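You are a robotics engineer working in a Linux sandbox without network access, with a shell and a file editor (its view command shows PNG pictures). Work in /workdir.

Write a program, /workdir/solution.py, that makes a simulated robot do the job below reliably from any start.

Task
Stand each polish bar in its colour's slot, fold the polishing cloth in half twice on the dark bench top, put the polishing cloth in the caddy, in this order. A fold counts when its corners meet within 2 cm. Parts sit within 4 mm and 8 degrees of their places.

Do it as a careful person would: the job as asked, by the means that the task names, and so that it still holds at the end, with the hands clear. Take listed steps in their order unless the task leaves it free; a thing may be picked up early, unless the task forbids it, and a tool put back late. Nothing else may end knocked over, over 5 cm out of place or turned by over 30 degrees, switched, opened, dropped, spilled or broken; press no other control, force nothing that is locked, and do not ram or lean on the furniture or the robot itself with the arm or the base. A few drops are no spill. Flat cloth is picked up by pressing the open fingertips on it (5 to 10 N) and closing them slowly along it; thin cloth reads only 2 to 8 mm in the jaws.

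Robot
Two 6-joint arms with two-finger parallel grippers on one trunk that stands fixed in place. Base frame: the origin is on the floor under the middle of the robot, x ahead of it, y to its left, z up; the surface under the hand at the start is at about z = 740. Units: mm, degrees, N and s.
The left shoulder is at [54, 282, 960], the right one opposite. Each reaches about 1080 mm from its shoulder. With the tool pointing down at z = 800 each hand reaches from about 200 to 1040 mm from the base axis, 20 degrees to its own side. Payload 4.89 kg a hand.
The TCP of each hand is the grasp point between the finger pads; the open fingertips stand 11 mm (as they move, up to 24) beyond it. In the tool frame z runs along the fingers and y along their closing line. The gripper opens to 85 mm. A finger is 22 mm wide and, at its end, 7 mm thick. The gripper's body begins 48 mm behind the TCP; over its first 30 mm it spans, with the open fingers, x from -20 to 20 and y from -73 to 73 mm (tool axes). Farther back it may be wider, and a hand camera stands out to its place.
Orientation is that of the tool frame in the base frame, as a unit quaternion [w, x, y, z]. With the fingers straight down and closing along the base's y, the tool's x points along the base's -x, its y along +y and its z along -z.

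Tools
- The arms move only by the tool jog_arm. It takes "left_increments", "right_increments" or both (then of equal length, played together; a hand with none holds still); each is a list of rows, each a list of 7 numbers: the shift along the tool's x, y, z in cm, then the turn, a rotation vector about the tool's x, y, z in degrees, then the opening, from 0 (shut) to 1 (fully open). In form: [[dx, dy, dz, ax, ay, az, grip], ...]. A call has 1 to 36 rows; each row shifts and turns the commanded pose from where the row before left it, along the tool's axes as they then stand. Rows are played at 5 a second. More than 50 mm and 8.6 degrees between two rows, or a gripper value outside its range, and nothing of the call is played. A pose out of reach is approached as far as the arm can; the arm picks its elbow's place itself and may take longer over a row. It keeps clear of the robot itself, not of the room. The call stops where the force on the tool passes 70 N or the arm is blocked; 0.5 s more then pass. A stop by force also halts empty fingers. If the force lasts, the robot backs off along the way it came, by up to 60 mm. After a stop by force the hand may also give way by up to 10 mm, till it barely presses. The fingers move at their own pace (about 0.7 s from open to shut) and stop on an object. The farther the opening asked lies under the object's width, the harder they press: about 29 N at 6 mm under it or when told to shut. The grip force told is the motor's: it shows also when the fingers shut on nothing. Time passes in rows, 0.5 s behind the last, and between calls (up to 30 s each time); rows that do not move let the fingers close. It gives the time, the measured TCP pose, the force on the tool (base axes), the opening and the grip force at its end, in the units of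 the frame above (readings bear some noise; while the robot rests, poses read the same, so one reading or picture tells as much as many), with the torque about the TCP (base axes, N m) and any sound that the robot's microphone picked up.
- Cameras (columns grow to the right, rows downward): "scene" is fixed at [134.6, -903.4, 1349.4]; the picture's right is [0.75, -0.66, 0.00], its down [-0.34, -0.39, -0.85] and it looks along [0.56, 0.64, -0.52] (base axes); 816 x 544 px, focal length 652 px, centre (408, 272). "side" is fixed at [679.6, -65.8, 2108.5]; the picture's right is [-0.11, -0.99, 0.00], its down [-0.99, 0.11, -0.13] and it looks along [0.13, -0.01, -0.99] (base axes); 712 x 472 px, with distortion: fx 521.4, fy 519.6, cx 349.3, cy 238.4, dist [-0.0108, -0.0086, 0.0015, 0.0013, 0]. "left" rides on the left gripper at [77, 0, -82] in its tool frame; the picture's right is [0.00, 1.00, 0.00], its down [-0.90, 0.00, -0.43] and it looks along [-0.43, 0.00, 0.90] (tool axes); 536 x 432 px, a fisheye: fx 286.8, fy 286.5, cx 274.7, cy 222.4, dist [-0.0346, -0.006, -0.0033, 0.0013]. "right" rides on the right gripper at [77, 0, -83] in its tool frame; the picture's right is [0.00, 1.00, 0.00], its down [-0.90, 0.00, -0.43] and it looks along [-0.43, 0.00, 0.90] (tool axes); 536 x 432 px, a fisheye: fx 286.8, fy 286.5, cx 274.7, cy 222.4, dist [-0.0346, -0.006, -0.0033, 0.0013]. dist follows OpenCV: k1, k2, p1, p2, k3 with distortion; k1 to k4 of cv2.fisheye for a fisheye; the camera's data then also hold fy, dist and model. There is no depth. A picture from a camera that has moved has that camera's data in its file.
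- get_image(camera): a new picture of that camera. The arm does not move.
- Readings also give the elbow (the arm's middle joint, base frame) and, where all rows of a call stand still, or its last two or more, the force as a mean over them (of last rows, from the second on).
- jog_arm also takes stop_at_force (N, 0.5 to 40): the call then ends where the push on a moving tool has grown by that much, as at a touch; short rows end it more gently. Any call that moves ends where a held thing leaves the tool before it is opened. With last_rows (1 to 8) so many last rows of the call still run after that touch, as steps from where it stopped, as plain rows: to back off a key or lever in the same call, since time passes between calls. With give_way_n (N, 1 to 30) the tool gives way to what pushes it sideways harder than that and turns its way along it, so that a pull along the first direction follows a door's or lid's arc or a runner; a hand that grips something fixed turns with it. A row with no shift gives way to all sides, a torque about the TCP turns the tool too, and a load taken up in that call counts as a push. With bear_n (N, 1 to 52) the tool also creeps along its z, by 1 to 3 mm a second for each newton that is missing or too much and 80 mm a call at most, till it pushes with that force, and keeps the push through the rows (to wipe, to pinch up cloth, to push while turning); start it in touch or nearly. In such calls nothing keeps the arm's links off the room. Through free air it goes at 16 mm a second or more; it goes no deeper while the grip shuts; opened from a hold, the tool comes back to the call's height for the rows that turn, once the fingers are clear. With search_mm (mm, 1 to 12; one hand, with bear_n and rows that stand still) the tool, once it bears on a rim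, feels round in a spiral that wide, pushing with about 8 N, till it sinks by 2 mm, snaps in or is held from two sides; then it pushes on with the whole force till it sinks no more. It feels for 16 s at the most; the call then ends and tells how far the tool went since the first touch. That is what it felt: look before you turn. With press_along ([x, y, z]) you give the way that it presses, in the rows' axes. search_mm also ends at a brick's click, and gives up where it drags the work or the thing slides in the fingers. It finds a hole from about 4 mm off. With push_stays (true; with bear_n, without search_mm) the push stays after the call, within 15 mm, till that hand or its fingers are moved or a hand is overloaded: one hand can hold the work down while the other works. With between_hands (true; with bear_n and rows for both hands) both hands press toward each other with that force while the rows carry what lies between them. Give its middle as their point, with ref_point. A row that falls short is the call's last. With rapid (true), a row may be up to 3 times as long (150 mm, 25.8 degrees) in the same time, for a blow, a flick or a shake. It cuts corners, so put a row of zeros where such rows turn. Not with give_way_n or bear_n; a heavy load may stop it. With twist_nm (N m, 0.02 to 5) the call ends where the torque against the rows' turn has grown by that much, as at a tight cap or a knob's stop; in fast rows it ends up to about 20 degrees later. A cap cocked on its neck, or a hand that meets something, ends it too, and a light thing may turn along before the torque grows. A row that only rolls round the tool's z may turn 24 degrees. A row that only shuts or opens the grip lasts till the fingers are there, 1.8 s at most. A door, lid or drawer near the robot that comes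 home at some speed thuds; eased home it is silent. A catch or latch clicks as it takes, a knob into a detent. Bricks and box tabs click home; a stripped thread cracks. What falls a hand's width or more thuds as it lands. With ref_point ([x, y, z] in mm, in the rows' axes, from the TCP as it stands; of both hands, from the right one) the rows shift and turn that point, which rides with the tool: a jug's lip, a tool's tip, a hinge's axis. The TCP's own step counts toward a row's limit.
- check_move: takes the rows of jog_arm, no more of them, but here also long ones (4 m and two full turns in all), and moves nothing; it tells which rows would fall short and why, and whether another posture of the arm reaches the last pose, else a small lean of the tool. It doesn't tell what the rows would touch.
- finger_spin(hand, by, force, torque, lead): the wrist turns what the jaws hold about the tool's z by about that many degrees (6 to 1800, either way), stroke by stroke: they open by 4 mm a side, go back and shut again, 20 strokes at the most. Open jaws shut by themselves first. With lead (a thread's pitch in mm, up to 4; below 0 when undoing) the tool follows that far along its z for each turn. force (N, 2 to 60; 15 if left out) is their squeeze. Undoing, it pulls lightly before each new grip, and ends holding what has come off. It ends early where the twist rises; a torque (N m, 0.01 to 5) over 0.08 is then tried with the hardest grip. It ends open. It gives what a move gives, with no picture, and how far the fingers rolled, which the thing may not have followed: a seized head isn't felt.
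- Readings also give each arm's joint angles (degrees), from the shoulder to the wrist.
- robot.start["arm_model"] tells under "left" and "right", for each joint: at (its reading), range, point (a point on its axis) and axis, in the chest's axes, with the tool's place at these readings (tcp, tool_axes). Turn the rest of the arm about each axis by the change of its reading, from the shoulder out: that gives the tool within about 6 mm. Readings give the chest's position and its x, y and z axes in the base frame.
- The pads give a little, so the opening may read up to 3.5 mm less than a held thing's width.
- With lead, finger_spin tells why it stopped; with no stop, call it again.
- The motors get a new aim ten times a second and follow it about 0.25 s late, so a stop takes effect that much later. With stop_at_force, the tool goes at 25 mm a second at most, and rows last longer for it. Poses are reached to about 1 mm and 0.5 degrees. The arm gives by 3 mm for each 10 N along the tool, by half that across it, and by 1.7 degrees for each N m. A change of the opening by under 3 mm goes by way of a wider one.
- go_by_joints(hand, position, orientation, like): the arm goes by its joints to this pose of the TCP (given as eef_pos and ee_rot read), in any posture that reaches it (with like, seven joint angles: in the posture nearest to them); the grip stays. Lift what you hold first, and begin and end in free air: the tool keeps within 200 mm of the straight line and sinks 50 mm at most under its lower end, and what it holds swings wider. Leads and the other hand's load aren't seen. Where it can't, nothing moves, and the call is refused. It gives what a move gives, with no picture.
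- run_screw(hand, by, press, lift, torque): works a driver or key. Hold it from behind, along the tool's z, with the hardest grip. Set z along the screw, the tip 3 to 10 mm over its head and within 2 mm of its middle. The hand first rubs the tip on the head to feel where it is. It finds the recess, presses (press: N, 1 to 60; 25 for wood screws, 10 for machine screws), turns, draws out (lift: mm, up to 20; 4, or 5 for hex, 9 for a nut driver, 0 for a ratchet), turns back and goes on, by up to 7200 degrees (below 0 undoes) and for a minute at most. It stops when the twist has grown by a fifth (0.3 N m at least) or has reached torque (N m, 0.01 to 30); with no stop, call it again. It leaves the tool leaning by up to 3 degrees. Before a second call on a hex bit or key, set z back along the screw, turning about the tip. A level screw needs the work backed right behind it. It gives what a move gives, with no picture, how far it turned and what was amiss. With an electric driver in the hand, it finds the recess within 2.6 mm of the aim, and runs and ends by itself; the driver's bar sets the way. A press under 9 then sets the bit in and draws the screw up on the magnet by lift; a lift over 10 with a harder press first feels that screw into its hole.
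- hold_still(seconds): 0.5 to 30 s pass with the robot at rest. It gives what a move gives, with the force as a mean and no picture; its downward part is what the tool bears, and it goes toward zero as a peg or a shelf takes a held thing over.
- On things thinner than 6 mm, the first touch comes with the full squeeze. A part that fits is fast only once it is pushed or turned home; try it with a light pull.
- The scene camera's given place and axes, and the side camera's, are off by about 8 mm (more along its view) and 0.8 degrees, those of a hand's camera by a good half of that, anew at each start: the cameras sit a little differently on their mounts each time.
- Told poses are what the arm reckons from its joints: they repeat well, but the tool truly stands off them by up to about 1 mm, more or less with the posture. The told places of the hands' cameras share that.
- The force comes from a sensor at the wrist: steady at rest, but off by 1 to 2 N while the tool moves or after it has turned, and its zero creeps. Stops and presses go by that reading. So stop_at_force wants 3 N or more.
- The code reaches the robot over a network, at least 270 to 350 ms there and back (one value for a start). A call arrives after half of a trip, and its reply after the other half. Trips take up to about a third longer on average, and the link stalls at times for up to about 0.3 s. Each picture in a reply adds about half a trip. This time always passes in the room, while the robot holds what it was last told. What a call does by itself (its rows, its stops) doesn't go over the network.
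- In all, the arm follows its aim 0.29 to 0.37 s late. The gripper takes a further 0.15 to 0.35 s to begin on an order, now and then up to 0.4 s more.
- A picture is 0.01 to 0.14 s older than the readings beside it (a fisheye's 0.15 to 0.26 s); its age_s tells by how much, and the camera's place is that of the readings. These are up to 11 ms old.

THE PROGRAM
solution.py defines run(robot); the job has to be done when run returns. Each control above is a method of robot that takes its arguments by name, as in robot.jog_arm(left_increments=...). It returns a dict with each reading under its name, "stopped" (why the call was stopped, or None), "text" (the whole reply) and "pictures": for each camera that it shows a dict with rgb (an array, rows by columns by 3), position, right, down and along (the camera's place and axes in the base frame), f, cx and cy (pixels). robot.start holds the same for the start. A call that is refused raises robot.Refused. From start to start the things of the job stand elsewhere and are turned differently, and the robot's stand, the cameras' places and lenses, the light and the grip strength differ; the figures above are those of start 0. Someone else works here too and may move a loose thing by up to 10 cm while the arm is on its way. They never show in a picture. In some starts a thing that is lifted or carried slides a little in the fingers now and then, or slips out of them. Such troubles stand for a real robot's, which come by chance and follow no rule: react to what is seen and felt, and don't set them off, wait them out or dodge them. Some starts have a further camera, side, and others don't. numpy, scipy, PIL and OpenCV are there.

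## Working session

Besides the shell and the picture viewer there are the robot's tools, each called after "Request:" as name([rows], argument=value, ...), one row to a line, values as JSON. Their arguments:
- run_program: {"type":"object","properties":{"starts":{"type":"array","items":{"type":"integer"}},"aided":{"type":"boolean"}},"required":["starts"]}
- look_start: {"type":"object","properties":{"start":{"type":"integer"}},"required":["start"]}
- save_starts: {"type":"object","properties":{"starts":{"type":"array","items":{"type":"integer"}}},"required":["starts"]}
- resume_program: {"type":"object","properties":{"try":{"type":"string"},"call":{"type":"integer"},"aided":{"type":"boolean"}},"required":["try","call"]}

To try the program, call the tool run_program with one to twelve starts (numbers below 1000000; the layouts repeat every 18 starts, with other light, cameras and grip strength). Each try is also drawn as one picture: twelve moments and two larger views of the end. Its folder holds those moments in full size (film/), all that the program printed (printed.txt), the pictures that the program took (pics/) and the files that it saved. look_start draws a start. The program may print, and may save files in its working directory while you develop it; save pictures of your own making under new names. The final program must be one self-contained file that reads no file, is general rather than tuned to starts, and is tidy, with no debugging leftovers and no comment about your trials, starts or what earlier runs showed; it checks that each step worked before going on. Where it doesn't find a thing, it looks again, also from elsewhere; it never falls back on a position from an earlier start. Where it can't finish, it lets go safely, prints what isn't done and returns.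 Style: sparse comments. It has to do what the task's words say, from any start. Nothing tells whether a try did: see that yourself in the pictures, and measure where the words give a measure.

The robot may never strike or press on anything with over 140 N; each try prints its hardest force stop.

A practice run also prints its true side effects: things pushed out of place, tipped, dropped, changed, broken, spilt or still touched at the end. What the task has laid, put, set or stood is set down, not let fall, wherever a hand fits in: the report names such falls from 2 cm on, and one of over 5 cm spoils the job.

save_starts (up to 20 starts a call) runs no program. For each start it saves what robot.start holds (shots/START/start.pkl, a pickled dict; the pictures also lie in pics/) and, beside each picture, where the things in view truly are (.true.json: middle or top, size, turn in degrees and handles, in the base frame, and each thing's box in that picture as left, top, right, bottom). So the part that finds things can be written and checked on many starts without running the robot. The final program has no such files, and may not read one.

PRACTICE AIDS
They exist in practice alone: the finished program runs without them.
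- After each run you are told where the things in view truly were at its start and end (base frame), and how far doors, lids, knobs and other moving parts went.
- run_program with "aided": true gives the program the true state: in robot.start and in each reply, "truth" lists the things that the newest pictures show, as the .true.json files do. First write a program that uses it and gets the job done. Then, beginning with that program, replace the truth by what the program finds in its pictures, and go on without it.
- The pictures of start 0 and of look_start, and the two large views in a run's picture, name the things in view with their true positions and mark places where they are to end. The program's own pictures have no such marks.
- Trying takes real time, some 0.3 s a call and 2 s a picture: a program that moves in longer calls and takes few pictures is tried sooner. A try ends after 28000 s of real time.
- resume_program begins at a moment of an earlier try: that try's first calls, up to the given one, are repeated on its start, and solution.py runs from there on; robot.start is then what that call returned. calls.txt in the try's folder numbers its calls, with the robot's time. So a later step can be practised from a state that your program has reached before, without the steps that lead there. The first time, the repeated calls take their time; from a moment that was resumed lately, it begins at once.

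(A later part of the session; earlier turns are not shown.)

```bash
cd /workdir; cat > dev/core0.py <<'E'
import time
import numpy as np
import cv2
from scipy.spatial.transform import Rotation as Rot

def down(yaw=0.0, lean=0.0, lean_dir=0.0):
    R = Rot.from_euler('z', yaw, degrees=True).as_matrix() @ np.diag([-1.0, 1, -1])
    a = np.radians(lean_dir)
    return Rot.from_rotvec(np.radians(lean) * np.array([np.sin(a), -np.cos(a), 0])).as_matrix() @ R

class Rig:
    def __init__(s, robot):
        s.robot = robot; s.last = robot.start; s.n = 0
        s.cmd = {h: s.pose(h) for h in ('left', 'right')}
        s.grip = {h: min(1, s.last[h + '_gripper_width'] / 85) for h in ('left', 'right')}
    def pose(s, h):
        q = s.last[h + '_ee_rot']
        return np.array(s.last[h + '_eef_pos'], float), Rot.from_quat([*q[1:], q[0]]).as_matrix()
    def go(s, step=45, turn=8, n=1, opts={}, **goals):
        """goals: hand=[(p,R,grip),...] with None for unchanged"""
        rows = {h: [] for h in goals}
        cur = {h: (*s.cmd[h], s.grip[h]) for h in goals}
        for k in range(len(next(iter(goals.values())))):
            nxt = {}; m = n
            for h in goals:
                p, R, g = goals[h][k]
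                p = cur[h][0] if p is None else np.array(p, float)
                R = cur[h][1] if R is None else R
                g = cur[h][2] if g is None else g
                w = Rot.from_matrix(cur[h][1].T @ R).as_rotvec(degrees=True)
                nxt[h] = (p, R, g, w)
                m = max(m, int(np.ceil(np.linalg.norm(p - cur[h][0]) / step)), int(np.ceil(np.linalg.norm(w) / turn)))
            for h in goals:
                p0, R0, g0 = cur[h]; p, R, g, w = nxt[h]
                for i in range(m):
                    Ri = R0 @ Rot.from_rotvec(w * i / m, degrees=True).as_matrix()
                    rows[h].append([*map(float, Ri.T @ (p - p0) / m / 10), *map(float, w / m), float(np.clip(g0 + (g - g0) * (i + 1) / m, 0, 1))])
                cur[h] = (p, R, g)
        N = len(next(iter(rows.values())))
        for i in range(0, N, 36):
            t = time.time()
            s.last = s.robot.jog_arm(**{h + '_increments': rows[h][i:i + 36] for h in rows}, **opts)
            s.n += 1
            if s.last['stopped']: break
        for h in goals:
            s.cmd[h] = cur[h][:2]; s.grip[h] = cur[h][2]
            p, R = s.pose(h)
            print(f"[{s.n}] t={s.last['time']} real={time.time()-t:.1f} {h} rows={N} err={np.round(p - cur[h][0], 1)} p={p} rot={np.degrees(Rot.from_matrix(R.T@cur[h][1]).magnitude()):.1f} F={s.last[h+'_wrist_force']} w={s.last[h+'_gripper_width']} gf={s.last[h+'_gripper_force']} stop={s.last['stopped']} pics={list(s.last.get('pictures') or [])}")
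            if s.last['stopped'] or opts: s.cmd[h] = (p, R if s.last['stopped'] else cur[h][1])
        return s.last
    def look(s, cam):
        t = time.time()
        r = s.robot.get_image(camera=cam); s.n += 1
        c = [x for x in r.get('truth', []) if 'cloth' in x['name']] if isinstance(r.get('truth'), list) else r.get('truth')
        print(f'[{s.n}] look', cam, f'real={time.time()-t:.1f}', c)
        return r
E
cat > dev/e1.py <<'E'
def run(robot):
    import os
    print(os.getcwd(), os.listdir('.'))
    print(robot.start.keys(), robot.start['truth'])
    g = Rig(robot)
    r = g.go(left=[((850, 280, 950), down(0), 1)])
    print(r['text']); print(r.keys())
    r = g.look('left'); print(r['text']); print(r.keys())
    tr = r['truth']; tr = tr['things'] if isinstance(tr, dict) else tr
    c = [t for t in tr if 'cloth' in t['name']][0]
    k = np.array(c['own_corners'][3])
    p = k + [-18, -18, 0]
    R = down(-45, 15, 0)
    print(robot.check_move(left_increments=[[-15,0,18,0,0,0,1]])['text'])
    g.go(left=[((p[0], p[1], 800), R, 0.5)])
    g.look('left')
    r = g.go(left=[((p[0], p[1], 750), R, 0.5)], opts=dict(stop_at_force=5), step=5)
    print(r['text'])
    r = g.go(left=[(None, None, 0.5), (None, None, 0)], n=8, opts=dict(bear_n=7))
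    print(r['text'])
    g.look('left')
    g.go(left=[((p[0]-20, p[1], 850), R, 0)], step=20)
    g.look('left')
    g.go(left=[((850, 250, 1200), down(0), 0)], step=30)
    g.look('scene')
    g.look('left')
    g.go(left=[((980, 250, 1000), down(0), 0), ((700, 250, 780), down(0), 0)], step=30)
    g.go(left=[(None, None, 1)], n=4)
    g.go(left=[((750, 250, 1000), down(0), 1)])
    g.look('left')
    g.look('side')
E
cat dev/core0.py dev/e1.py > solution.py
```

```text
(no output)
```

Request:
run_program(starts=[1], aided=true)

```text
start 1: the program ran to its end; ended at 33 s after 18 calls; force stops 0; side effects: none; picture: runs/003_start1/film.png
truly, at the start (base frame, mm): black polish bar middle [759.0, -210.0, 777.0], turned -84.0 degrees; brown polish bar middle [816.0, -107.0, 777.0], turned -88.0 degrees; white polish bar middle [642.0, -305.0, 777.0], turned -85.0 degrees; green polish bar middle [715.0, -13.0, 777.0], turned 87.0 degrees; blue polish bar middle [703.0, -211.0, 777.0], turned -86.0 degrees; red polish bar middle [662.0, 36.0, 777.0], turned -18.0 degrees; polishing cloth middle [922.0, 259.0, 758.0], its own corners [[871.0, 360.0, 741.0], [904.0, 277.0, 741.0], [869.0, 205.0, 751.0], [1028.0, 322.0, 741.0]], 27% lying open; dark bench top top [945.0, -90.0, 740.0], turned -90.0 degrees; caddy top [821.0, -420.0, 748.0], turned -90.0 degrees; caddy middle [844.0, -420.0, 758.0], turned -90.0 degrees
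truly, at the end (base frame, mm): black polish bar middle [759.0, -210.0, 777.0], turned -84.0 degrees; brown polish bar middle [816.0, -107.0, 777.0], turned -88.0 degrees; white polish bar middle [642.0, -305.0, 777.0], turned -85.0 degrees; green polish bar middle [715.0, -13.0, 777.0], turned 87.0 degrees; blue polish bar middle [703.0, -211.0, 777.0], turned -86.0 degrees; red polish bar middle [662.0, 36.0, 777.0], turned -18.0 degrees; polishing cloth middle [924.0, 260.0, 757.0], its own corners [[871.0, 358.0, 741.0], [904.0, 277.0, 741.0], [870.0, 206.0, 752.0], [1041.0, 330.0, 751.0]], 28% lying open; dark bench top top [945.0, -90.0, 740.0], turned -90.0 degrees; caddy top [821.0, -420.0, 748.0], turned -90.0 degrees; caddy middle [844.0, -420.0, 758.0], turned -90.0 degrees
.0, 741.0], [904.0, 277.0, 741.0], [870.0, 206.0, 752.0], [1040.0, 329.0, 761.0]], 'lies_open': 0.28}]
[8] t=22.0 real=5.0 left rows=5 err=[-1.   0.9 -3.7] p=[989.  304.9 846.3] rot=0.3 F=[0.5, -0.3, -0.6] w=0.0 gf=34.3 stop=None pics=[]
[9] look left real=1.7 [{'name': 'polishing cloth', 'centre': [924.0, 260.0, 757.0], 'corners': [[869.0, 169.0, 747.0], [1022.0, 203.0, 760.0], [1041.0, 330.0, 751.0], [871.0, 358.0, 741.0]], 'top_z': 798.0, 'own_corners': [[871.0, 358.0, 741.0], [904.0, 277.0, 741.0], [870.0, 206.0, 752.0], [1041.0, 330.0, 751.0]], 'lies_open': 0.28}]
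[10] t=25.7 real=4.3 left rows=13 err=[ 22.5   9.7 -65.7] p=[ 872.5  259.7 1134.3] rot=8.5 F=[0.0, 0.2, -0.1] w=0.0 gf=33.4 stop=None pics=[]
[11] look scene real=1.9 [{'name': 'polishing cloth', 'centre': [924.0, 260.0, 757.0], 'corners': [[869.0, 169.0, 747.0], [1022.0, 203.0, 760.0], [1041.0, 330.0, 751.0], [871.0, 358.0, 741.0]], 'top_z': 798.0, 'own_corners': [[871.0, 358.0, 741.0], [904.0, 277.0, 741.0], [870.0, 206.0, 752.0], [1041.0, 330.0, 751.0]], 'lies_open': 0.28}]
[12] look left real=1.8 [{'name': 'polishing cloth', 'centre': [924.0, 260.0, 757.0], 'corners': [[869.0, 169.0, 747.0], [1022.0, 203.0, 760.0], [1041.0, 330.0, 751.0], [871.0, 358.0, 741.0]], 'top_z': 798.0, 'own_corners': [[871.0, 358.0, 741.0], [904.0, 277.0, 741.0], [870.0, 206.0, 752.0], [1041.0, 330.0, 751.0]], 'lies_open': 0.28}]
[13] t=28.2 real=1.6 left rows=20 err=[188.    8.2 328.3] p=[ 888.   258.2 1108.3] rot=8.7 F=[-0.3, 1.1, 0.5] w=0.0 gf=33.7 stop=None pics=[]
[14] t=31.1 real=2.1 left rows=4 err=[188.1   8.2 328.4] p=[ 888.1  258.2 1108.4] rot=8.7 F=[-0.2, 0.6, 0.6] w=85.3 gf=0.0 stop=None pics=[]
[15] t=32.3 real=1.5 left rows=6 err=[137.5   8.3 111.2] p=[ 887.5  258.3 1111.2] rot=8.8 F=[-0.4, 0.6, -0.2] w=85.3 gf=0.1 stop=None pics=[]
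[16] look left real=1.6 [{'name': 'polishing cloth', 'centre': [924.0, 260.0, 757.0], 'corners': [[869.0, 169.0, 747.0], [1022.0, 203.0, 760.0], [1041.0, 330.0, 751.0], [871.0, 358.0, 741.0]], 'top_z': 798.0, 'own_corners': [[871.0, 358.0, 741.0], [904.0, 277.0, 741.0], [870.0, 206.0, 752.0], [1041.0, 330.0, 751.0]], 'lies_open': 0.28}]
[17] look side real=1.6 [{'name': 'polishing cloth', 'centre': [924.0, 260.0, 757.0], 'corners': [[869.0, 169.0, 747.0], [1022.0, 203.0, 760.0], [1041.0, 330.0, 751.0], [871.0, 358.0, 741.0]], 'top_z': 798.0, 'own_corners': [[871.0, 358.0, 741.0], [904.0, 277.0, 741.0], [870.0, 206.0, 752.0], [1041.0, 330.0, 751.0]], 'lies_open': 0.28}]
```

```bash
cd /workdir; ls -R runs/003_start1; cut -c1-420 runs/003_start1/printed.txt | head -120; cat runs/003_start1/calls.txt | cut -c1-300
```

```text
runs/003_start1:
calls.txt
film
film.png
pics
printed.txt
solution.py

runs/003_start1/film:
00_0s.png
01_6s.png
02_6s.png
03_19s.png
04_19s.png
05_26s.png
06_26s.png
07_26s.png
08_26s.png
09_31s.png
10_31s.png
11_33s.png

runs/003_start1/pics:
000_left.json
000_left.png
000_right.json
000_right.png
000_scene.json
000_scene.png
000_side.json
000_side.png
002_left.json
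002_left.png
006_left.json
006_left.png
010_left.json
010_left.png
012_left.json
012_left.png
015_scene.json
015_scene.png
016_left.json
016_left.png
021_left.json
021_left.png
022_side.json
022_side.png
/workdir/runs/003_start1 ['.link', 'solution.py', 'printed.txt', 'pics']
dict_keys(['stopped', 'text', 'time', 'left_eef_pos', 'left_ee_rot', 'left_wrist_force', 'left_moment', 'left_gripper_width', 'left_gripper_force', 'left_joint angles', 'left_elbow', 'right_eef_pos', 'right_ee_rot', 'right_wrist_force', 'right_moment', 'right_gripper_width', 'right_gripper_force', 'right_joint angles', 'right_elbow', 'chest position', 'chest axes', 'truth', 'pictures', 'arm_model']) [{'name': 'black 
[1] t=2.6 real=2.7 left rows=8 err=[ 0.  -0.4  0.3] p=[850.  279.6 950.3] rot=0.2 F=[0.0, -0.2, 0.1] w=85.3 gf=0.2 stop=None pics=[]
time: 2.6
left_eef_pos: [850.0, 279.6, 950.3]
left_ee_rot: [-0.002, 0.0, 1.0, 0.0]
left_wrist_force: [0.0, -0.2, 0.1]
left_moment: [0.02, -0.01, 0.0]
left_gripper_width: 85.3
left_gripper_force: 0.2
left_joint angles: [0.5, 45.9, 0.0, 53.4, 99.1, 90.0, 0.4]
left_elbow: [365.0, 411.0, 1255.9]
right_eef_pos: [587.8, -391.9, 1074.0]
right_ee_rot: [0.0, 0.001, 1.0, 0.0]
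right_wrist_force: [-0.2, 0.1, 0.1]
right_moment: [-0.02, -0.04, 0.0]
right_gripper_width: 85.3
right_gripper_force: 0.1
right_joint angles: [-11.6, 3.4, 0.0, 96.6, 100.0, 90.0, -11.5]
right_elbow: [86.0, -418.0, 1384.0]
left joints allow a turn about the tool's z of: [170.0, -170.0]
chest position: [0.0, 0.2, 960.1]
chest axes: [[1.0, 0.0, 0.0], [0.0, 1.0, 0.0], [0.0, 0.0, 1.0]]
dict_keys(['stopped', 'text', 'time', 'left_eef_pos', 'left_ee_rot', 'left_wrist_force', 'left_moment', 'left_gripper_width', 'left_gripper_force', 'left_joint angles', 'left_elbow', 'right_eef_pos', 'right_ee_rot', 'right_wrist_force', 'right_moment', 'right_gripper_width', 'right_gripper_force', 'right_joint angles', 'right_elbow', "left joints allow a turn about the tool's z of", 'chest position', 'chest axes', 't
[2] look left real=2.1 [{'name': 'polishing cloth', 'centre': [922.0, 259.0, 758.0], 'corners': [[869.0, 169.0, 747.0], [1031.0, 210.0, 753.0], [1028.0, 322.0, 741.0], [871.0, 360.0, 741.0]], 'top_z': 798.0, 'own_corners': [[871.0, 360.0, 741.0], [904.0, 277.0, 741.0], [869.0, 205.0, 751.0], [1028.0, 322.0, 741.0]], 'lies_open': 0.27}]
taken
dict_keys(['stopped', 'text', 'taken', 'truth', 'pictures'])
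left hand would fall short: row 1 (row 1: joint 3 at its end (1 is at the shoulder); short by 42.0 mm and 0.0 degrees; no clear posture reaches the last pose from here; it does with the tool turned by [0.0, -30.0, 0.0] degrees about the base axes)
[3] t=5.6 real=3.2 left rows=6 err=[ 0.2 -0.4  0.3] p=[1010.2  303.6  800.3] rot=0.1 F=[1.1, -0.7, -0.3] w=42.8 gf=0.0 stop=None pics=[]
[4] look left real=2.2 [{'name': 'polishing cloth', 'centre': [922.0, 259.0, 758.0], 'corners': [[869.0, 169.0, 747.0], [1031.0, 210.0, 753.0], [1028.0, 322.0, 741.0], [871.0, 360.0, 741.0]], 'top_z': 798.0, 'own_corners': [[871.0, 360.0, 741.0], [904.0, 277.0, 741.0], [869.0, 205.0, 751.0], [1028.0, 322.0, 741.0]], 'lies_open': 0.27}]
[5] t=8.6 real=7.4 left rows=10 err=[ 0.2 -0.7 19.3] p=[1010.2  303.3  769.3] rot=0.1 F=[0.1, 0.1, 1.5] w=42.8 gf=0.1 stop=stopped in row 9 (left hand): the force on the tool changed by as much as was asked; the commanded pose now lies on the row's line, as far along as the tool got pics=[]
time: 8.6
left_eef_pos: [1010.2, 303.3, 769.3]
left_ee_rot: [0.121, 0.38, 0.916, 0.049]
left_wrist_force: [0.1, 0.1, 1.5]
left_moment: [-0.01, 0.06, 0.02]
left_gripper_width: 42.8
left_gripper_force: 0.1
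left_joint angles: [-1.2, 74.3, 0.0, 30.1, 119.3, 89.6, -46.2]
left_elbow: [469.1, 420.9, 1075.0]
right_eef_pos: [587.7, -391.8, 1074.0]
right_ee_rot: [0.0, 0.001, 1.0, 0.0]
right_wrist_force: [-0.1, -0.1, 0.0]
right_moment: [0.01, -0.04, 0.01]
right_gripper_width: 85.3
right_gripper_force: 0.0
right_joint angles: [-11.6, 3.4, 0.0, 96.6, 100.0, 90.0, -11.5]
right_elbow: [86.0, -418.0, 1384.0]
left joints allow a turn about the tool's z of: [120.0, -220.0]
chest position: [-0.1, 0.2, 960.1]
chest axes: [[1.0, 0.0, 0.0], [0.0, 1.0, 0.0], [0.0, 0.0, 1.0]]
stopped in row 9 (left hand): the force on the tool changed by as much as was asked; the commanded pose now lies on the row's line, as far along as the tool got
[6] t=19.4 real=41.7 left rows=16 err=[ 2.6 -0.5 -2.8] p=[1012.8  302.8  766.5] rot=0.3 F=[-1.4, -0.4, 5.9] w=0.0 gf=32.7 stop=None pics=[]
time: 19.4
left_eef_pos: [1012.8, 302.8, 766.5]
left_ee_rot: [0.122, 0.381, 0.915, 0.051]
left_wrist_force: [-1.4, -0.4, 5.9]
left_mean force: [-1.55, -0.4, 6.36]
left_moment: [0.01, 0.12, 0.01]
left_gripper_width: 0.0
left_gripper_force: 32.7
left_joint angles: [-1.1, 74.9, 0.0, 29.4, 119.5, 89.6, -46.3]
left_elbow: [469.8, 421.1, 1070.9]
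right_eef_pos: [587.5, -391.9, 1074.1]
right_ee_rot: [0.0, 0.001, 1.0, 0.0]
right_wrist_force: [-0.3, -0.1, 0.0]
right_mean force: [-0.12, -0.05, 0.07]
right_moment: [0.01, -0.08, 0.0]
right_gripper_width: 85.3
right_gripper_force: 0.1
right_joint angles: [-11.6, 3.4, 0.0, 96.6, 100.0, 90.0, -11.5]
right_elbow: [86.0, -418.0, 1384.0]
left joints allow a turn about the tool's z of: [120.0, -220.0]
chest position: [-0.3, 0.1, 960.1]
chest axes: [[1.0, 0.0, 0.0002], [0.0, 1.0, 0.0001], [-0.0002, -0.0001, 1.0]]
[7] look left real=3.1 [{'name': 'polishing cloth', 'centre': [924.0, 261.0, 757.0], 'corners': [[869.0, 169.0, 747.0], [1022.0, 203.0, 760.0], [1040.0, 329.0, 761.0], [870.0, 358.0, 741.0]], 'top_z': 798.0, 'own_corners': [[870.0, 358.0, 741.0], [904.0, 277.0, 741.0], [870.0, 206.0, 752.0], [1040.0, 329.0, 761.0]], 'lies_open': 0.28}]
[8] t=22.0 real=5.0 left rows=5 err=[-1.   0.9 -3.7] p=[989.  304.9 846.3] rot=0.3 F=[0.5, -0.3, -0.6] w=0.0 gf=34.3 stop=None pics=[]
[9] look left real=1.7 [{'name': 'polishing cloth', 'centre': [924.0, 260.0, 757.0], 'corners': [[869.0, 169.0, 747.0], [1022.0, 203.0, 760.0], [1041.0, 330.0, 751.0], [871.0, 358.0, 741.0]], 'top_z': 798.0, 'own_corners': [[871.0, 358.0, 741.0], [904.0, 277.0, 741.0], [870.0, 206.0, 752.0], [1041.0, 330.0, 751.0]], 'lies_open': 0.28}]
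[10] t=25.7 real=4.3 left rows=13 err=[ 22.5   9.7 -65.7] p=[ 872.5  259.7 1134.3] rot=8.5 F=[0.0, 0.2, -0.1] w=0.0 gf=33.4 stop=None pics=[]
[11] look scene real=1.9 [{'name': 'polishing cloth', 'centre': [924.0, 260.0, 757.0], 'corners': [[869.0, 169.0, 747.0], [1022.0, 203.0, 760.0], [1041.0, 330.0, 751.0], [871.0, 358.0, 741.0]], 'top_z': 798.0, 'own_corners': [[871.0, 358.0, 741.0], [904.0, 277.0, 741.0], [870.0, 206.0, 752.0], [1041.0, 330.0, 751.0]], 'lies_open': 0.28}]
[12] look left real=1.8 [{'name': 'polishing cloth', 'centre': [924.0, 260.0, 757.0], 'corners': [[869.0, 169.0, 747.0], [1022.0, 203.0, 760.0], [1041.0, 330.0, 751.0], [871.0, 358.0, 741.0]], 'top_z': 798.0, 'own_corners': [[871.0, 358.0, 741.0], [904.0, 277.0, 741.0], [870.0, 206.0, 752.0], [1041.0, 330.0, 751.0]], 'lies_open': 0.28}]
[13] t=28.2 real=1.6 left rows=20 err=[188.    8.2 328.3] p=[ 888.   258.2 1108.3] rot=8.7 F=[-0.3, 1.1, 0.5] w=0.0 gf=33.7 stop=None pics=[]
[14] t=31.1 real=2.1 left rows=4 err=[188.1   8.2 328.4] p=[ 888.1  258.2 1108.4] rot=8.7 F=[-0.2, 0.6, 0.6] w=85.3 gf=0.0 stop=None pics=[]
[15] t=32.3 real=1.5 left rows=6 err=[137.5   8.3 111.2] p=[ 887.5  258.3 1111.2] rot=8.8 F=[-0.4, 0.6, -0.2] w=85.3 gf=0.1 stop=None pics=[]
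[16] look left real=1.6 [{'name': 'polishing cloth', 'centre': [924.0, 260.0, 757.0], 'corners': [[869.0, 169.0, 747.0], [1022.0, 203.0, 760.0], [1041.0, 330.0, 751.0], [871.0, 358.0, 741.0]], 'top_z': 798.0, 'own_corners': [[871.0, 358.0, 741.0], [904.0, 277.0, 741.0], [870.0, 206.0, 752.0], [1041.0, 330.0, 751.0]], 'lies_open': 0.28}]
[17] look side real=1.6 [{'name': 'polishing cloth', 'centre': [924.0, 260.0, 757.0], 'corners': [[869.0, 169.0, 747.0], [1022.0, 203.0, 760.0], [1041.0, 330.0, 751.0], [871.0, 358.0, 741.0]], 'top_z': 798.0, 'own_corners': [[871.0, 358.0, 741.0], [904.0, 277.0, 741.0], [870.0, 206.0, 752.0], [1041.0, 330.0, 751.0]], 'lies_open': 0.28}]
1 2.6 s jog_arm
2 2.9 s get_image
3 3.4 s check_move
4 5.6 s jog_arm
5 5.9 s get_image
6 8.6 s jog_arm
7 19.4 s jog_arm
8 19.8 s get_image
9 22.0 s jog_arm
10 22.3 s get_image
11 25.7 s jog_arm
12 26.1 s get_image
13 26.6 s get_image
14 28.2 s jog_arm
15 31.1 s jog_arm
16 32.3 s jog_arm
17 32.6 s get_image
18 33.0 s get_image
```

View /workdir/runs/003_start1/film.png

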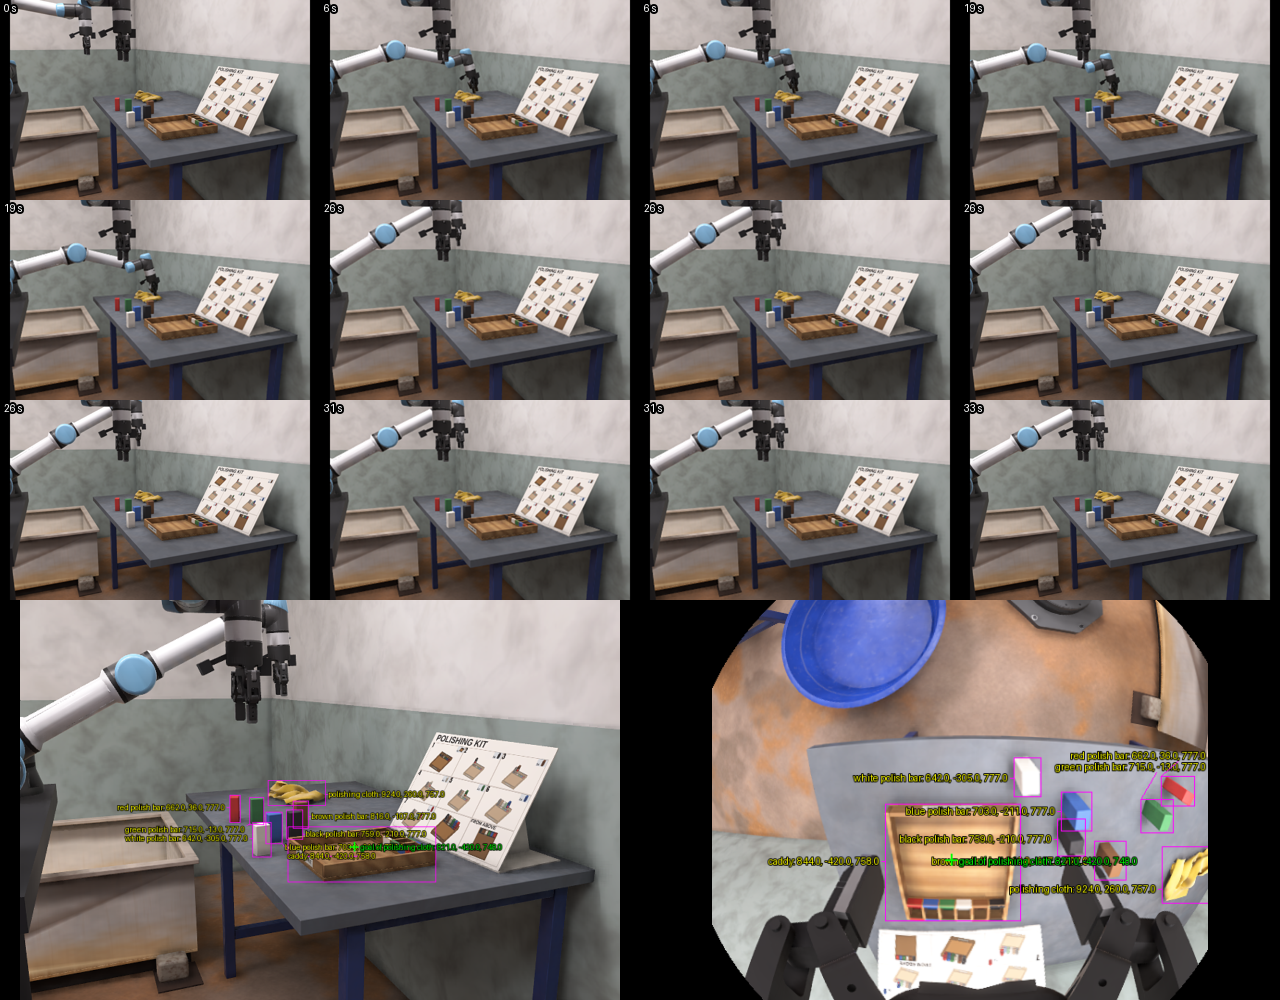

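```bash
cd /workdir; cat > dev/tile.py <<'E'
import sys,cv2,numpy as np,glob
# usage: tile.py out cols scale files...
out,cols,sc=sys.argv[1],int(sys.argv[2]),float(sys.argv[3])
ims=[]
for f in sys.argv[4:]:
    im=cv2.imread(f); 
    w=int(536*sc); h=int(432*sc)
    s=min(w/im.shape[1],h/im.shape[0]); im=cv2.resize(im,None,fx=s,fy=s,interpolation=cv2.INTER_AREA if s<1 else cv2.INTER_CUBIC)
    c=np.zeros((h,w,3),np.uint8); c[:im.shape[0],:im.shape[1]]=im[:h,:w]
    cv2.putText(c,f.split('/')[-1][:-4],(5,18),0,.55,(0,0,0),3);cv2.putText(c,f.split('/')[-1][:-4],(5,18),0,.55,(0,255,255),1)
    ims.append(c)
while len(ims)%cols: ims.append(np.zeros_like(ims[0]))
cv2.imwrite(out,np.vstack([np.hstack(ims[k:k+cols]) for k in range(0,len(ims),cols)]))
E
python3 dev/tile.py dev/t.png 2 1.3 runs/003_start1/pics/{002,006,010,012}_left.png; ls -la runs/003_start1/.link; cat runs/003_start1/pics/010_left.json
```

```text
{"position": [938.4, 357.6, 832.6], "right": [0.6862, 0.7033, 0.1855], "down": [0.4984, -0.6404, 0.5843], "along": [0.5298, -0.3085, -0.79], "f": 286.8, "cx": 274.7, "cy": 222.4, "fy": 286.5, "dist": [-0.0346, -0.006, -0.0033, 0.0013], "model": "fisheye", "age_s": 0.191}ls: cannot access 'runs/003_start1/.link': No such file or directory
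```

View /workdir/dev/t.png

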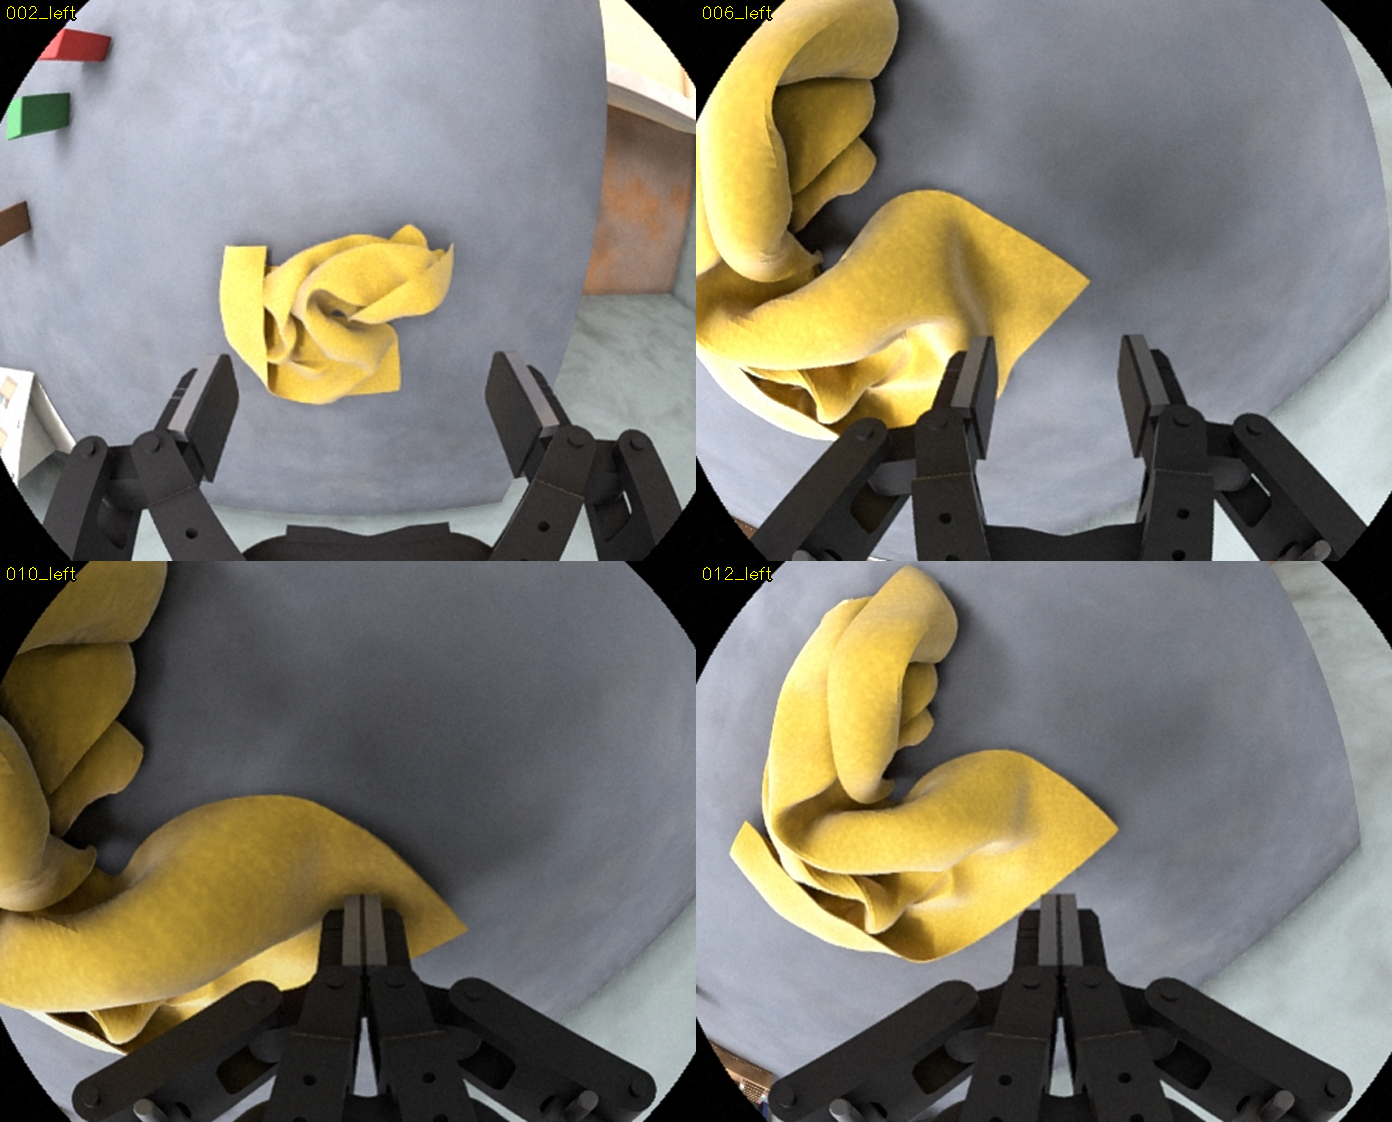

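```bash
cd /workdir; cat >> dev/core0.py <<'E'

BASE = {'left': np.array([60., 420, 960]), 'right': np.array([60., -420, 960])}
def ik(h, p, R):
    """returns (D, joints)"""
    s = 1 if h == 'left' else -1
    z = R[:, 2]
    W = np.asarray(p, float) - 242 * z - BASE[h]
    a = np.arctan2(W[1], W[0]) + s * np.arcsin(134 / np.hypot(W[0], W[1]))
    e = np.array([np.cos(a), np.sin(a), 0]); n = np.array([-e[1], e[0], 0])
    u = np.cross(z, n); sn = np.linalg.norm(u); u /= sn
    V = W - 100 * u
    r, hh = V @ e, V[2]
    D = np.hypot(r, hh)
    q4 = np.arccos(np.clip((D * D - 425 ** 2 - 392 ** 2) / (2 * 425 * 392), -1, 1))
    q2 = np.arctan2(r, hh) - np.arctan2(392 * np.sin(q4), 425 + 392 * np.cos(q4))
    q5 = q2 + q4 + np.pi / 2 - np.arctan2(u @ e, u[2])
    q6 = np.arccos(-s * (z @ n))
    q7 = s * np.arctan2(-R[:, 1] @ u, -R[:, 0] @ u)
    return round(D), np.degrees([-s * a, q2, q4, q5, q6, q7]).round(1)

def tool(close_dir, lean=0.0):
    """closing line along base yaw close_dir (tool y); lean>0 tips the fingers away from the camera side"""
    return down(close_dir - 90) @ Rot.from_euler('y', -lean, degrees=True).as_matrix()

def tip_drop(R):
    return 24 * -R[2, 2] + 11 * abs(R[2, 0])

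def cloth_truth(r):
    c = [t for t in r['truth'] if 'cloth' in t['name']]
    return (np.array(c[0]['own_corners']), c[0]) if c else (None, None)
E
python3 - <<'E'
exec(open('/workdir/dev/core0.py').read())
q=[0.121, 0.38, 0.916, 0.049]
print(ik('left',[1010.2,303.3,769.3],Rot.from_quat([*q[1:],q[0]]).as_matrix()),[-1.2, 74.3, 0.0, 30.1, 119.3, 89.6, -46.2])
print(ik('right',[710.8, -302.9, 983.4],down(0)),[-1.5, 24.3, 0.0, 83.8, 108.1, 90.0, -1.4])
print(tool(90,20)[:,2])
for cd in (90,110,135):
  for l in (20,30,40): print(cd,l,ik('left',[1005,300,765],tool(cd,l)))
print(ik('left',[720,250,1220],down(0)), ik('left',[720,250,1220],tool(90,45)))
E
```

```text
(789, array([ -1.2,  74.2,  30.3, 119.5,  89.6, -46.2])) [-1.2, 74.3, 0.0, 30.1, 119.3, 89.6, -46.2]
(608, array([ -1.5,  24.3,  83.8, 108.1,  90. ,  -1.5])) [-1.5, 24.3, 0.0, 83.8, 108.1, 90.0, -1.4]
[ 0.34202014  0.         -0.93969262]
90 20 (766, array([ -0.9,  70.7,  40.7, 131.3,  89.7,  -0.9]))
90 30 (736, array([ -1. ,  68.1,  51.5, 149.6,  89.5,  -0.8]))
90 40 (714, array([ -1. ,  68.2,  58.1, 166.3,  89.3,  -0.8]))
110 20 (775, array([  0.9,  72.3,  37. , 128. ,  97. ,  19.8]))
110 30 (749, array([  1.9,  69.9,  47.2, 145.3, 100.7,  19.2]))
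110 40 (731, array([  2.8,  70.1,  53.2, 161. , 104.4,  17.8]))
135 20 (797, array([  2.9,  77.2,  25.3, 116.3, 104.7,  46.1]))
135 30 (780, array([  4.7,  74.9,  34.6, 130. , 112.4,  45.6]))
135 40 (769, array([  6.5,  75.3,  39.5, 142.3, 120.2,  43.9]))
(758, array([ 3.1, 27.6, 43.8, 71.4, 90. ,  3.1])) (560, array([  4.2,   5.7,  93.5, 144.1,  92.9,   3. ]))
```

```bash
cd /workdir; cat > dev/e2.py <<'E'
def pinch(g, h, xy, R, w=34, press=2.5, n=5):
    c = np.array([xy[0], xy[1], 741.0])
    p = c - 24 * R[:, 2] + 11 * R[:, 0] * (np.sign(R[2, 0]) if abs(R[2, 0]) > .05 else 0)
    print('ik', ik(h, p, R))
    g.go(**{h: [(p + [0, 0, 70], R, w / 85)]})
    g.go(**{h: [(p + [0, 0, 8], R, w / 85)]}, step=25)
    g.go(**{h: [(p + [0, 0, -press], R, w / 85)]}, step=5)
    g.go(**{h: [(p + [0, 0, -press + .5], R, 0)]}, n=n)
    return p

def run(robot):
    g = Rig(robot)
    k, _ = cloth_truth(robot.start)
    g.go(left=[((850, 280, 950), down(0), 1)], right=[((600, -150, 1000), tool(150, 50), 1)])
    R = tool(135, 25)
    p = pinch(g, 'left', k[3][:2] - [20, 20], R)
    g.look('left')
    g.go(left=[(p + [-30, -30, 100], R, 0)], step=25)
    g.look('left')
    g.go(left=[((800, 250, 1050), down(0), 0), ((740, 250, 1220), down(0), 0)], step=30)
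    g.look('left'); g.look('right'); g.look('scene')
    g.go(left=[((740, 250, 1220), down(-90), 0)], turn=8)
    g.look('right'); g.look('scene')
E
cat dev/core0.py dev/e2.py > solution.py
```

```text
(no output)
```

Request:
run_program(starts=[1,19], aided=true)

```text
start 1: the program ran to its end; ended at 29 s after 15 calls; force stops 0; side effects: none; picture: runs/004_start1/film.png
truly, at the start (base frame, mm): black polish bar middle [759.0, -210.0, 777.0], turned -84.0 degrees; brown polish bar middle [816.0, -107.0, 777.0], turned -88.0 degrees; white polish bar middle [642.0, -305.0, 777.0], turned -85.0 degrees; green polish bar middle [715.0, -13.0, 777.0], turned 87.0 degrees; blue polish bar middle [703.0, -211.0, 777.0], turned -86.0 degrees; red polish bar middle [662.0, 36.0, 777.0], turned -18.0 degrees; polishing cloth middle [922.0, 259.0, 758.0], its own corners [[871.0, 360.0, 741.0], [904.0, 277.0, 741.0], [869.0, 205.0, 751.0], [1028.0, 322.0, 741.0]], 27% lying open; dark bench top top [945.0, -90.0, 740.0], turned -90.0 degrees; caddy top [821.0, -420.0, 748.0], turned -90.0 degrees; caddy middle [844.0, -420.0, 758.0], turned -90.0 degrees
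truly, at the end (base frame, mm): black polish bar middle [759.0, -210.0, 777.0], turned -84.0 degrees; brown polish bar middle [816.0, -107.0, 777.0], turned -88.0 degrees; white polish bar middle [642.0, -305.0, 777.0], turned -85.0 degrees; green polish bar middle [715.0, -13.0, 777.0], turned 87.0 degrees; blue polish bar middle [703.0, -211.0, 777.0], turned -86.0 degrees; red polish bar middle [662.0, 36.0, 777.0], turned -18.0 degrees; polishing cloth middle [728.0, 252.0, 757.0], its own corners [[741.0, 258.0, 741.0], [669.0, 272.0, 748.0], [704.0, 207.0, 741.0], [813.0, 141.0, 741.0]], 21% lying open; dark bench top top [945.0, -90.0, 740.0], turned -90.0 degrees; caddy top [821.0, -420.0, 748.0], turned -90.0 degrees; caddy middle [844.0, -420.0, 758.0], turned -90.0 degrees
.3 -0.9  0.1] p=[977.6 271.  867.5] rot=0.1 F=[1.7, 0.8, 1.1] w=2.0 gf=38.9 stop=None pics=[]
[8] look left real=3.4 [{'name': 'polishing cloth', 'centre': [920.0, 257.0, 764.0], 'corners': [[871.0, 165.0, 753.0], [1013.0, 188.0, 776.0], [986.0, 298.0, 836.0], [871.0, 360.0, 741.0]], 'top_z': 845.0, 'own_corners': [[871.0, 360.0, 741.0], [904.0, 277.0, 741.0], [875.0, 204.0, 760.0], [986.0, 298.0, 836.0]], 'lies_open': 0.22}]
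[9] t=23.9 real=17.5 left rows=16 err=[-0.9 -0.6  0.1] p=[ 739.1  249.4 1220.1] rot=0.2 F=[0.8, 0.1, -0.4] w=0.7 gf=34.4 stop=None pics=[]
[10] look left real=3.3 [{'name': 'polishing cloth', 'centre': [720.0, 252.0, 1000.0], 'corners': [[771.0, 202.0, 949.0], [801.0, 262.0, 941.0], [700.0, 336.0, 898.0], [642.0, 258.0, 849.0]], 'top_z': 1201.0, 'own_corners': [[757.0, 263.0, 898.0], [683.0, 228.0, 801.0], [730.0, 206.0, 949.0], [744.0, 269.0, 1177.0]], 'lies_open': 0.13}]
[11] look right real=2.6 [{'name': 'polishing cloth', 'centre': [716.0, 248.0, 1000.0], 'corners': [[738.0, 184.0, 949.0], [798.0, 233.0, 935.0], [717.0, 335.0, 896.0], [640.0, 273.0, 850.0]], 'top_z': 1201.0, 'own_corners': [[751.0, 244.0, 897.0], [668.0, 230.0, 802.0], [705.0, 209.0, 951.0], [744.0, 268.0, 1176.0]], 'lies_open': 0.13}]
[12] look scene real=2.2 [{'name': 'polishing cloth', 'centre': [719.0, 253.0, 999.0], 'corners': [[717.0, 178.0, 950.0], [780.0, 199.0, 939.0], [762.0, 330.0, 899.0], [661.0, 305.0, 840.0]], 'top_z': 1201.0, 'own_corners': [[748.0, 234.0, 898.0], [668.0, 262.0, 801.0], [694.0, 212.0, 951.0], [745.0, 267.0, 1176.0]], 'lies_open': 0.13}]
[13] t=27.7 real=8.3 left rows=12 err=[-0.7 -0.6  0.5] p=[ 739.3  249.4 1220.5] rot=51.1 F=[0.2, -0.7, -0.5] w=0.0 gf=23.3 stop=stopped in row 7 (left hand): the held thing left the tool; the commanded pose is now the measured one pics=[]
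[14] look right real=2.0 [{'name': 'polishing cloth', 'centre': [728.0, 252.0, 757.0], 'corners': [[728.0, 146.0, 746.0], [813.0, 141.0, 741.0], [754.0, 351.0, 741.0], [657.0, 331.0, 741.0]], 'top_z': 795.0, 'own_corners': [[741.0, 258.0, 741.0], [669.0, 272.0, 748.0], [704.0, 207.0, 741.0], [813.0, 141.0, 741.0]], 'lies_open': 0.21}]
[15] look scene real=1.4 [{'name': 'polishing cloth', 'centre': [728.0, 252.0, 757.0], 'corners': [[728.0, 146.0, 746.0], [813.0, 141.0, 741.0], [754.0, 351.0, 741.0], [657.0, 331.0, 741.0]], 'top_z': 795.0, 'own_corners': [[741.0, 258.0, 741.0], [669.0, 272.0, 748.0], [704.0, 207.0, 741.0], [813.0, 141.0, 741.0]], 'lies_open': 0.21}]

start 19: the program ran to its end; ended at 29 s after 15 calls; force stops 0; side effects: none; picture: runs/004_start19/film.png
truly, at the start (base frame, mm): black polish bar middle [759.0, -210.0, 777.0], turned -84.0 degrees; brown polish bar middle [816.0, -107.0, 777.0], turned -88.0 degrees; white polish bar middle [642.0, -305.0, 777.0], turned -85.0 degrees; green polish bar middle [715.0, -13.0, 777.0], turned 87.0 degrees; blue polish bar middle [703.0, -211.0, 777.0], turned -86.0 degrees; red polish bar middle [662.0, 36.0, 777.0], turned -18.0 degrees; polishing cloth middle [922.0, 259.0, 758.0], its own corners [[871.0, 360.0, 741.0], [904.0, 277.0, 741.0], [869.0, 205.0, 751.0], [1028.0, 322.0, 741.0]], 27% lying open; dark bench top top [945.0, -90.0, 740.0], turned -90.0 degrees; caddy top [821.0, -420.0, 748.0], turned -90.0 degrees; caddy middle [844.0, -420.0, 758.0], turned -90.0 degrees
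truly, at the end (base frame, mm): black polish bar middle [759.0, -210.0, 777.0], turned -84.0 degrees; brown polish bar middle [816.0, -107.0, 777.0], turned -88.0 degrees; white polish bar middle [642.0, -305.0, 777.0], turned -85.0 degrees; green polish bar middle [715.0, -13.0, 777.0], turned 87.0 degrees; blue polish bar middle [703.0, -211.0, 777.0], turned -86.0 degrees; red polish bar middle [662.0, 36.0, 777.0], turned -18.0 degrees; polishing cloth middle [921.0, 260.0, 758.0], its own corners [[871.0, 360.0, 741.0], [904.0, 277.0, 741.0], [869.0, 204.0, 751.0], [1018.0, 336.0, 741.0]], 26% lying open; dark bench top top [945.0, -90.0, 740.0], turned -90.0 degrees; caddy top [821.0, -420.0, 748.0], turned -90.0 degrees; caddy middle [844.0, -420.0, 758.0], turned -90.0 degrees
 752.0], [1018.0, 330.0, 741.0]], 'lies_open': 0.25}]
[7] t=18.9 real=5.0 left rows=5 err=[ 0.1 -0.5  0.2] p=[978.  271.4 867.6] rot=0.4 F=[-0.8, 2.7, -1.5] w=0.0 gf=25.2 stop=None pics=[]
[8] look left real=1.7 [{'name': 'polishing cloth', 'centre': [921.0, 260.0, 758.0], 'corners': [[870.0, 167.0, 748.0], [1007.0, 198.0, 758.0], [1018.0, 336.0, 741.0], [871.0, 360.0, 741.0]], 'top_z': 798.0, 'own_corners': [[871.0, 360.0, 741.0], [904.0, 277.0, 741.0], [869.0, 204.0, 751.0], [1018.0, 336.0, 741.0]], 'lies_open': 0.26}]
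[9] t=23.5 real=4.6 left rows=16 err=[0.1 0.1 0.2] p=[ 740.1  250.1 1220.2] rot=0.0 F=[-0.2, -0.6, -0.7] w=0.0 gf=25.0 stop=None pics=[]
[10] look left real=2.1 [{'name': 'polishing cloth', 'centre': [921.0, 260.0, 758.0], 'corners': [[870.0, 167.0, 748.0], [1007.0, 198.0, 758.0], [1018.0, 336.0, 741.0], [871.0, 360.0, 741.0]], 'top_z': 798.0, 'own_corners': [[871.0, 360.0, 741.0], [904.0, 277.0, 741.0], [869.0, 204.0, 751.0], [1018.0, 336.0, 741.0]], 'lies_open': 0.26}]
[11] look right real=1.6 [{'name': 'polishing cloth', 'centre': [921.0, 260.0, 758.0], 'corners': [[870.0, 167.0, 748.0], [1007.0, 198.0, 758.0], [1018.0, 336.0, 741.0], [871.0, 360.0, 741.0]], 'top_z': 798.0, 'own_corners': [[871.0, 360.0, 741.0], [904.0, 277.0, 741.0], [869.0, 204.0, 751.0], [1018.0, 336.0, 741.0]], 'lies_open': 0.26}]
[12] look scene real=1.2 [{'name': 'polishing cloth', 'centre': [921.0, 260.0, 758.0], 'corners': [[870.0, 167.0, 748.0], [1007.0, 198.0, 758.0], [1018.0, 336.0, 741.0], [871.0, 360.0, 741.0]], 'top_z': 798.0, 'own_corners': [[871.0, 360.0, 741.0], [904.0, 277.0, 741.0], [869.0, 204.0, 751.0], [1018.0, 336.0, 741.0]], 'lies_open': 0.26}]
[13] t=28.3 real=3.6 left rows=12 err=[0.  0.2 0.6] p=[ 740.   250.2 1220.6] rot=0.2 F=[1.7, -5.8, -1.2] w=0.0 gf=25.1 stop=None pics=[]
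[14] look right real=1.8 [{'name': 'polishing cloth', 'centre': [921.0, 260.0, 758.0], 'corners': [[870.0, 167.0, 748.0], [1007.0, 198.0, 758.0], [1018.0, 336.0, 741.0], [871.0, 360.0, 741.0]], 'top_z': 798.0, 'own_corners': [[871.0, 360.0, 741.0], [904.0, 277.0, 741.0], [869.0, 204.0, 751.0], [1018.0, 336.0, 741.0]], 'lies_open': 0.26}]
[15] look scene real=1.5 [{'name': 'polishing cloth', 'centre': [921.0, 260.0, 758.0], 'corners': [[870.0, 167.0, 748.0], [1007.0, 198.0, 758.0], [1018.0, 336.0, 741.0], [871.0, 360.0, 741.0]], 'top_z': 798.0, 'own_corners': [[871.0, 360.0, 741.0], [904.0, 277.0, 741.0], [869.0, 204.0, 751.0], [1018.0, 336.0, 741.0]], 'lies_open': 0.26}]
```

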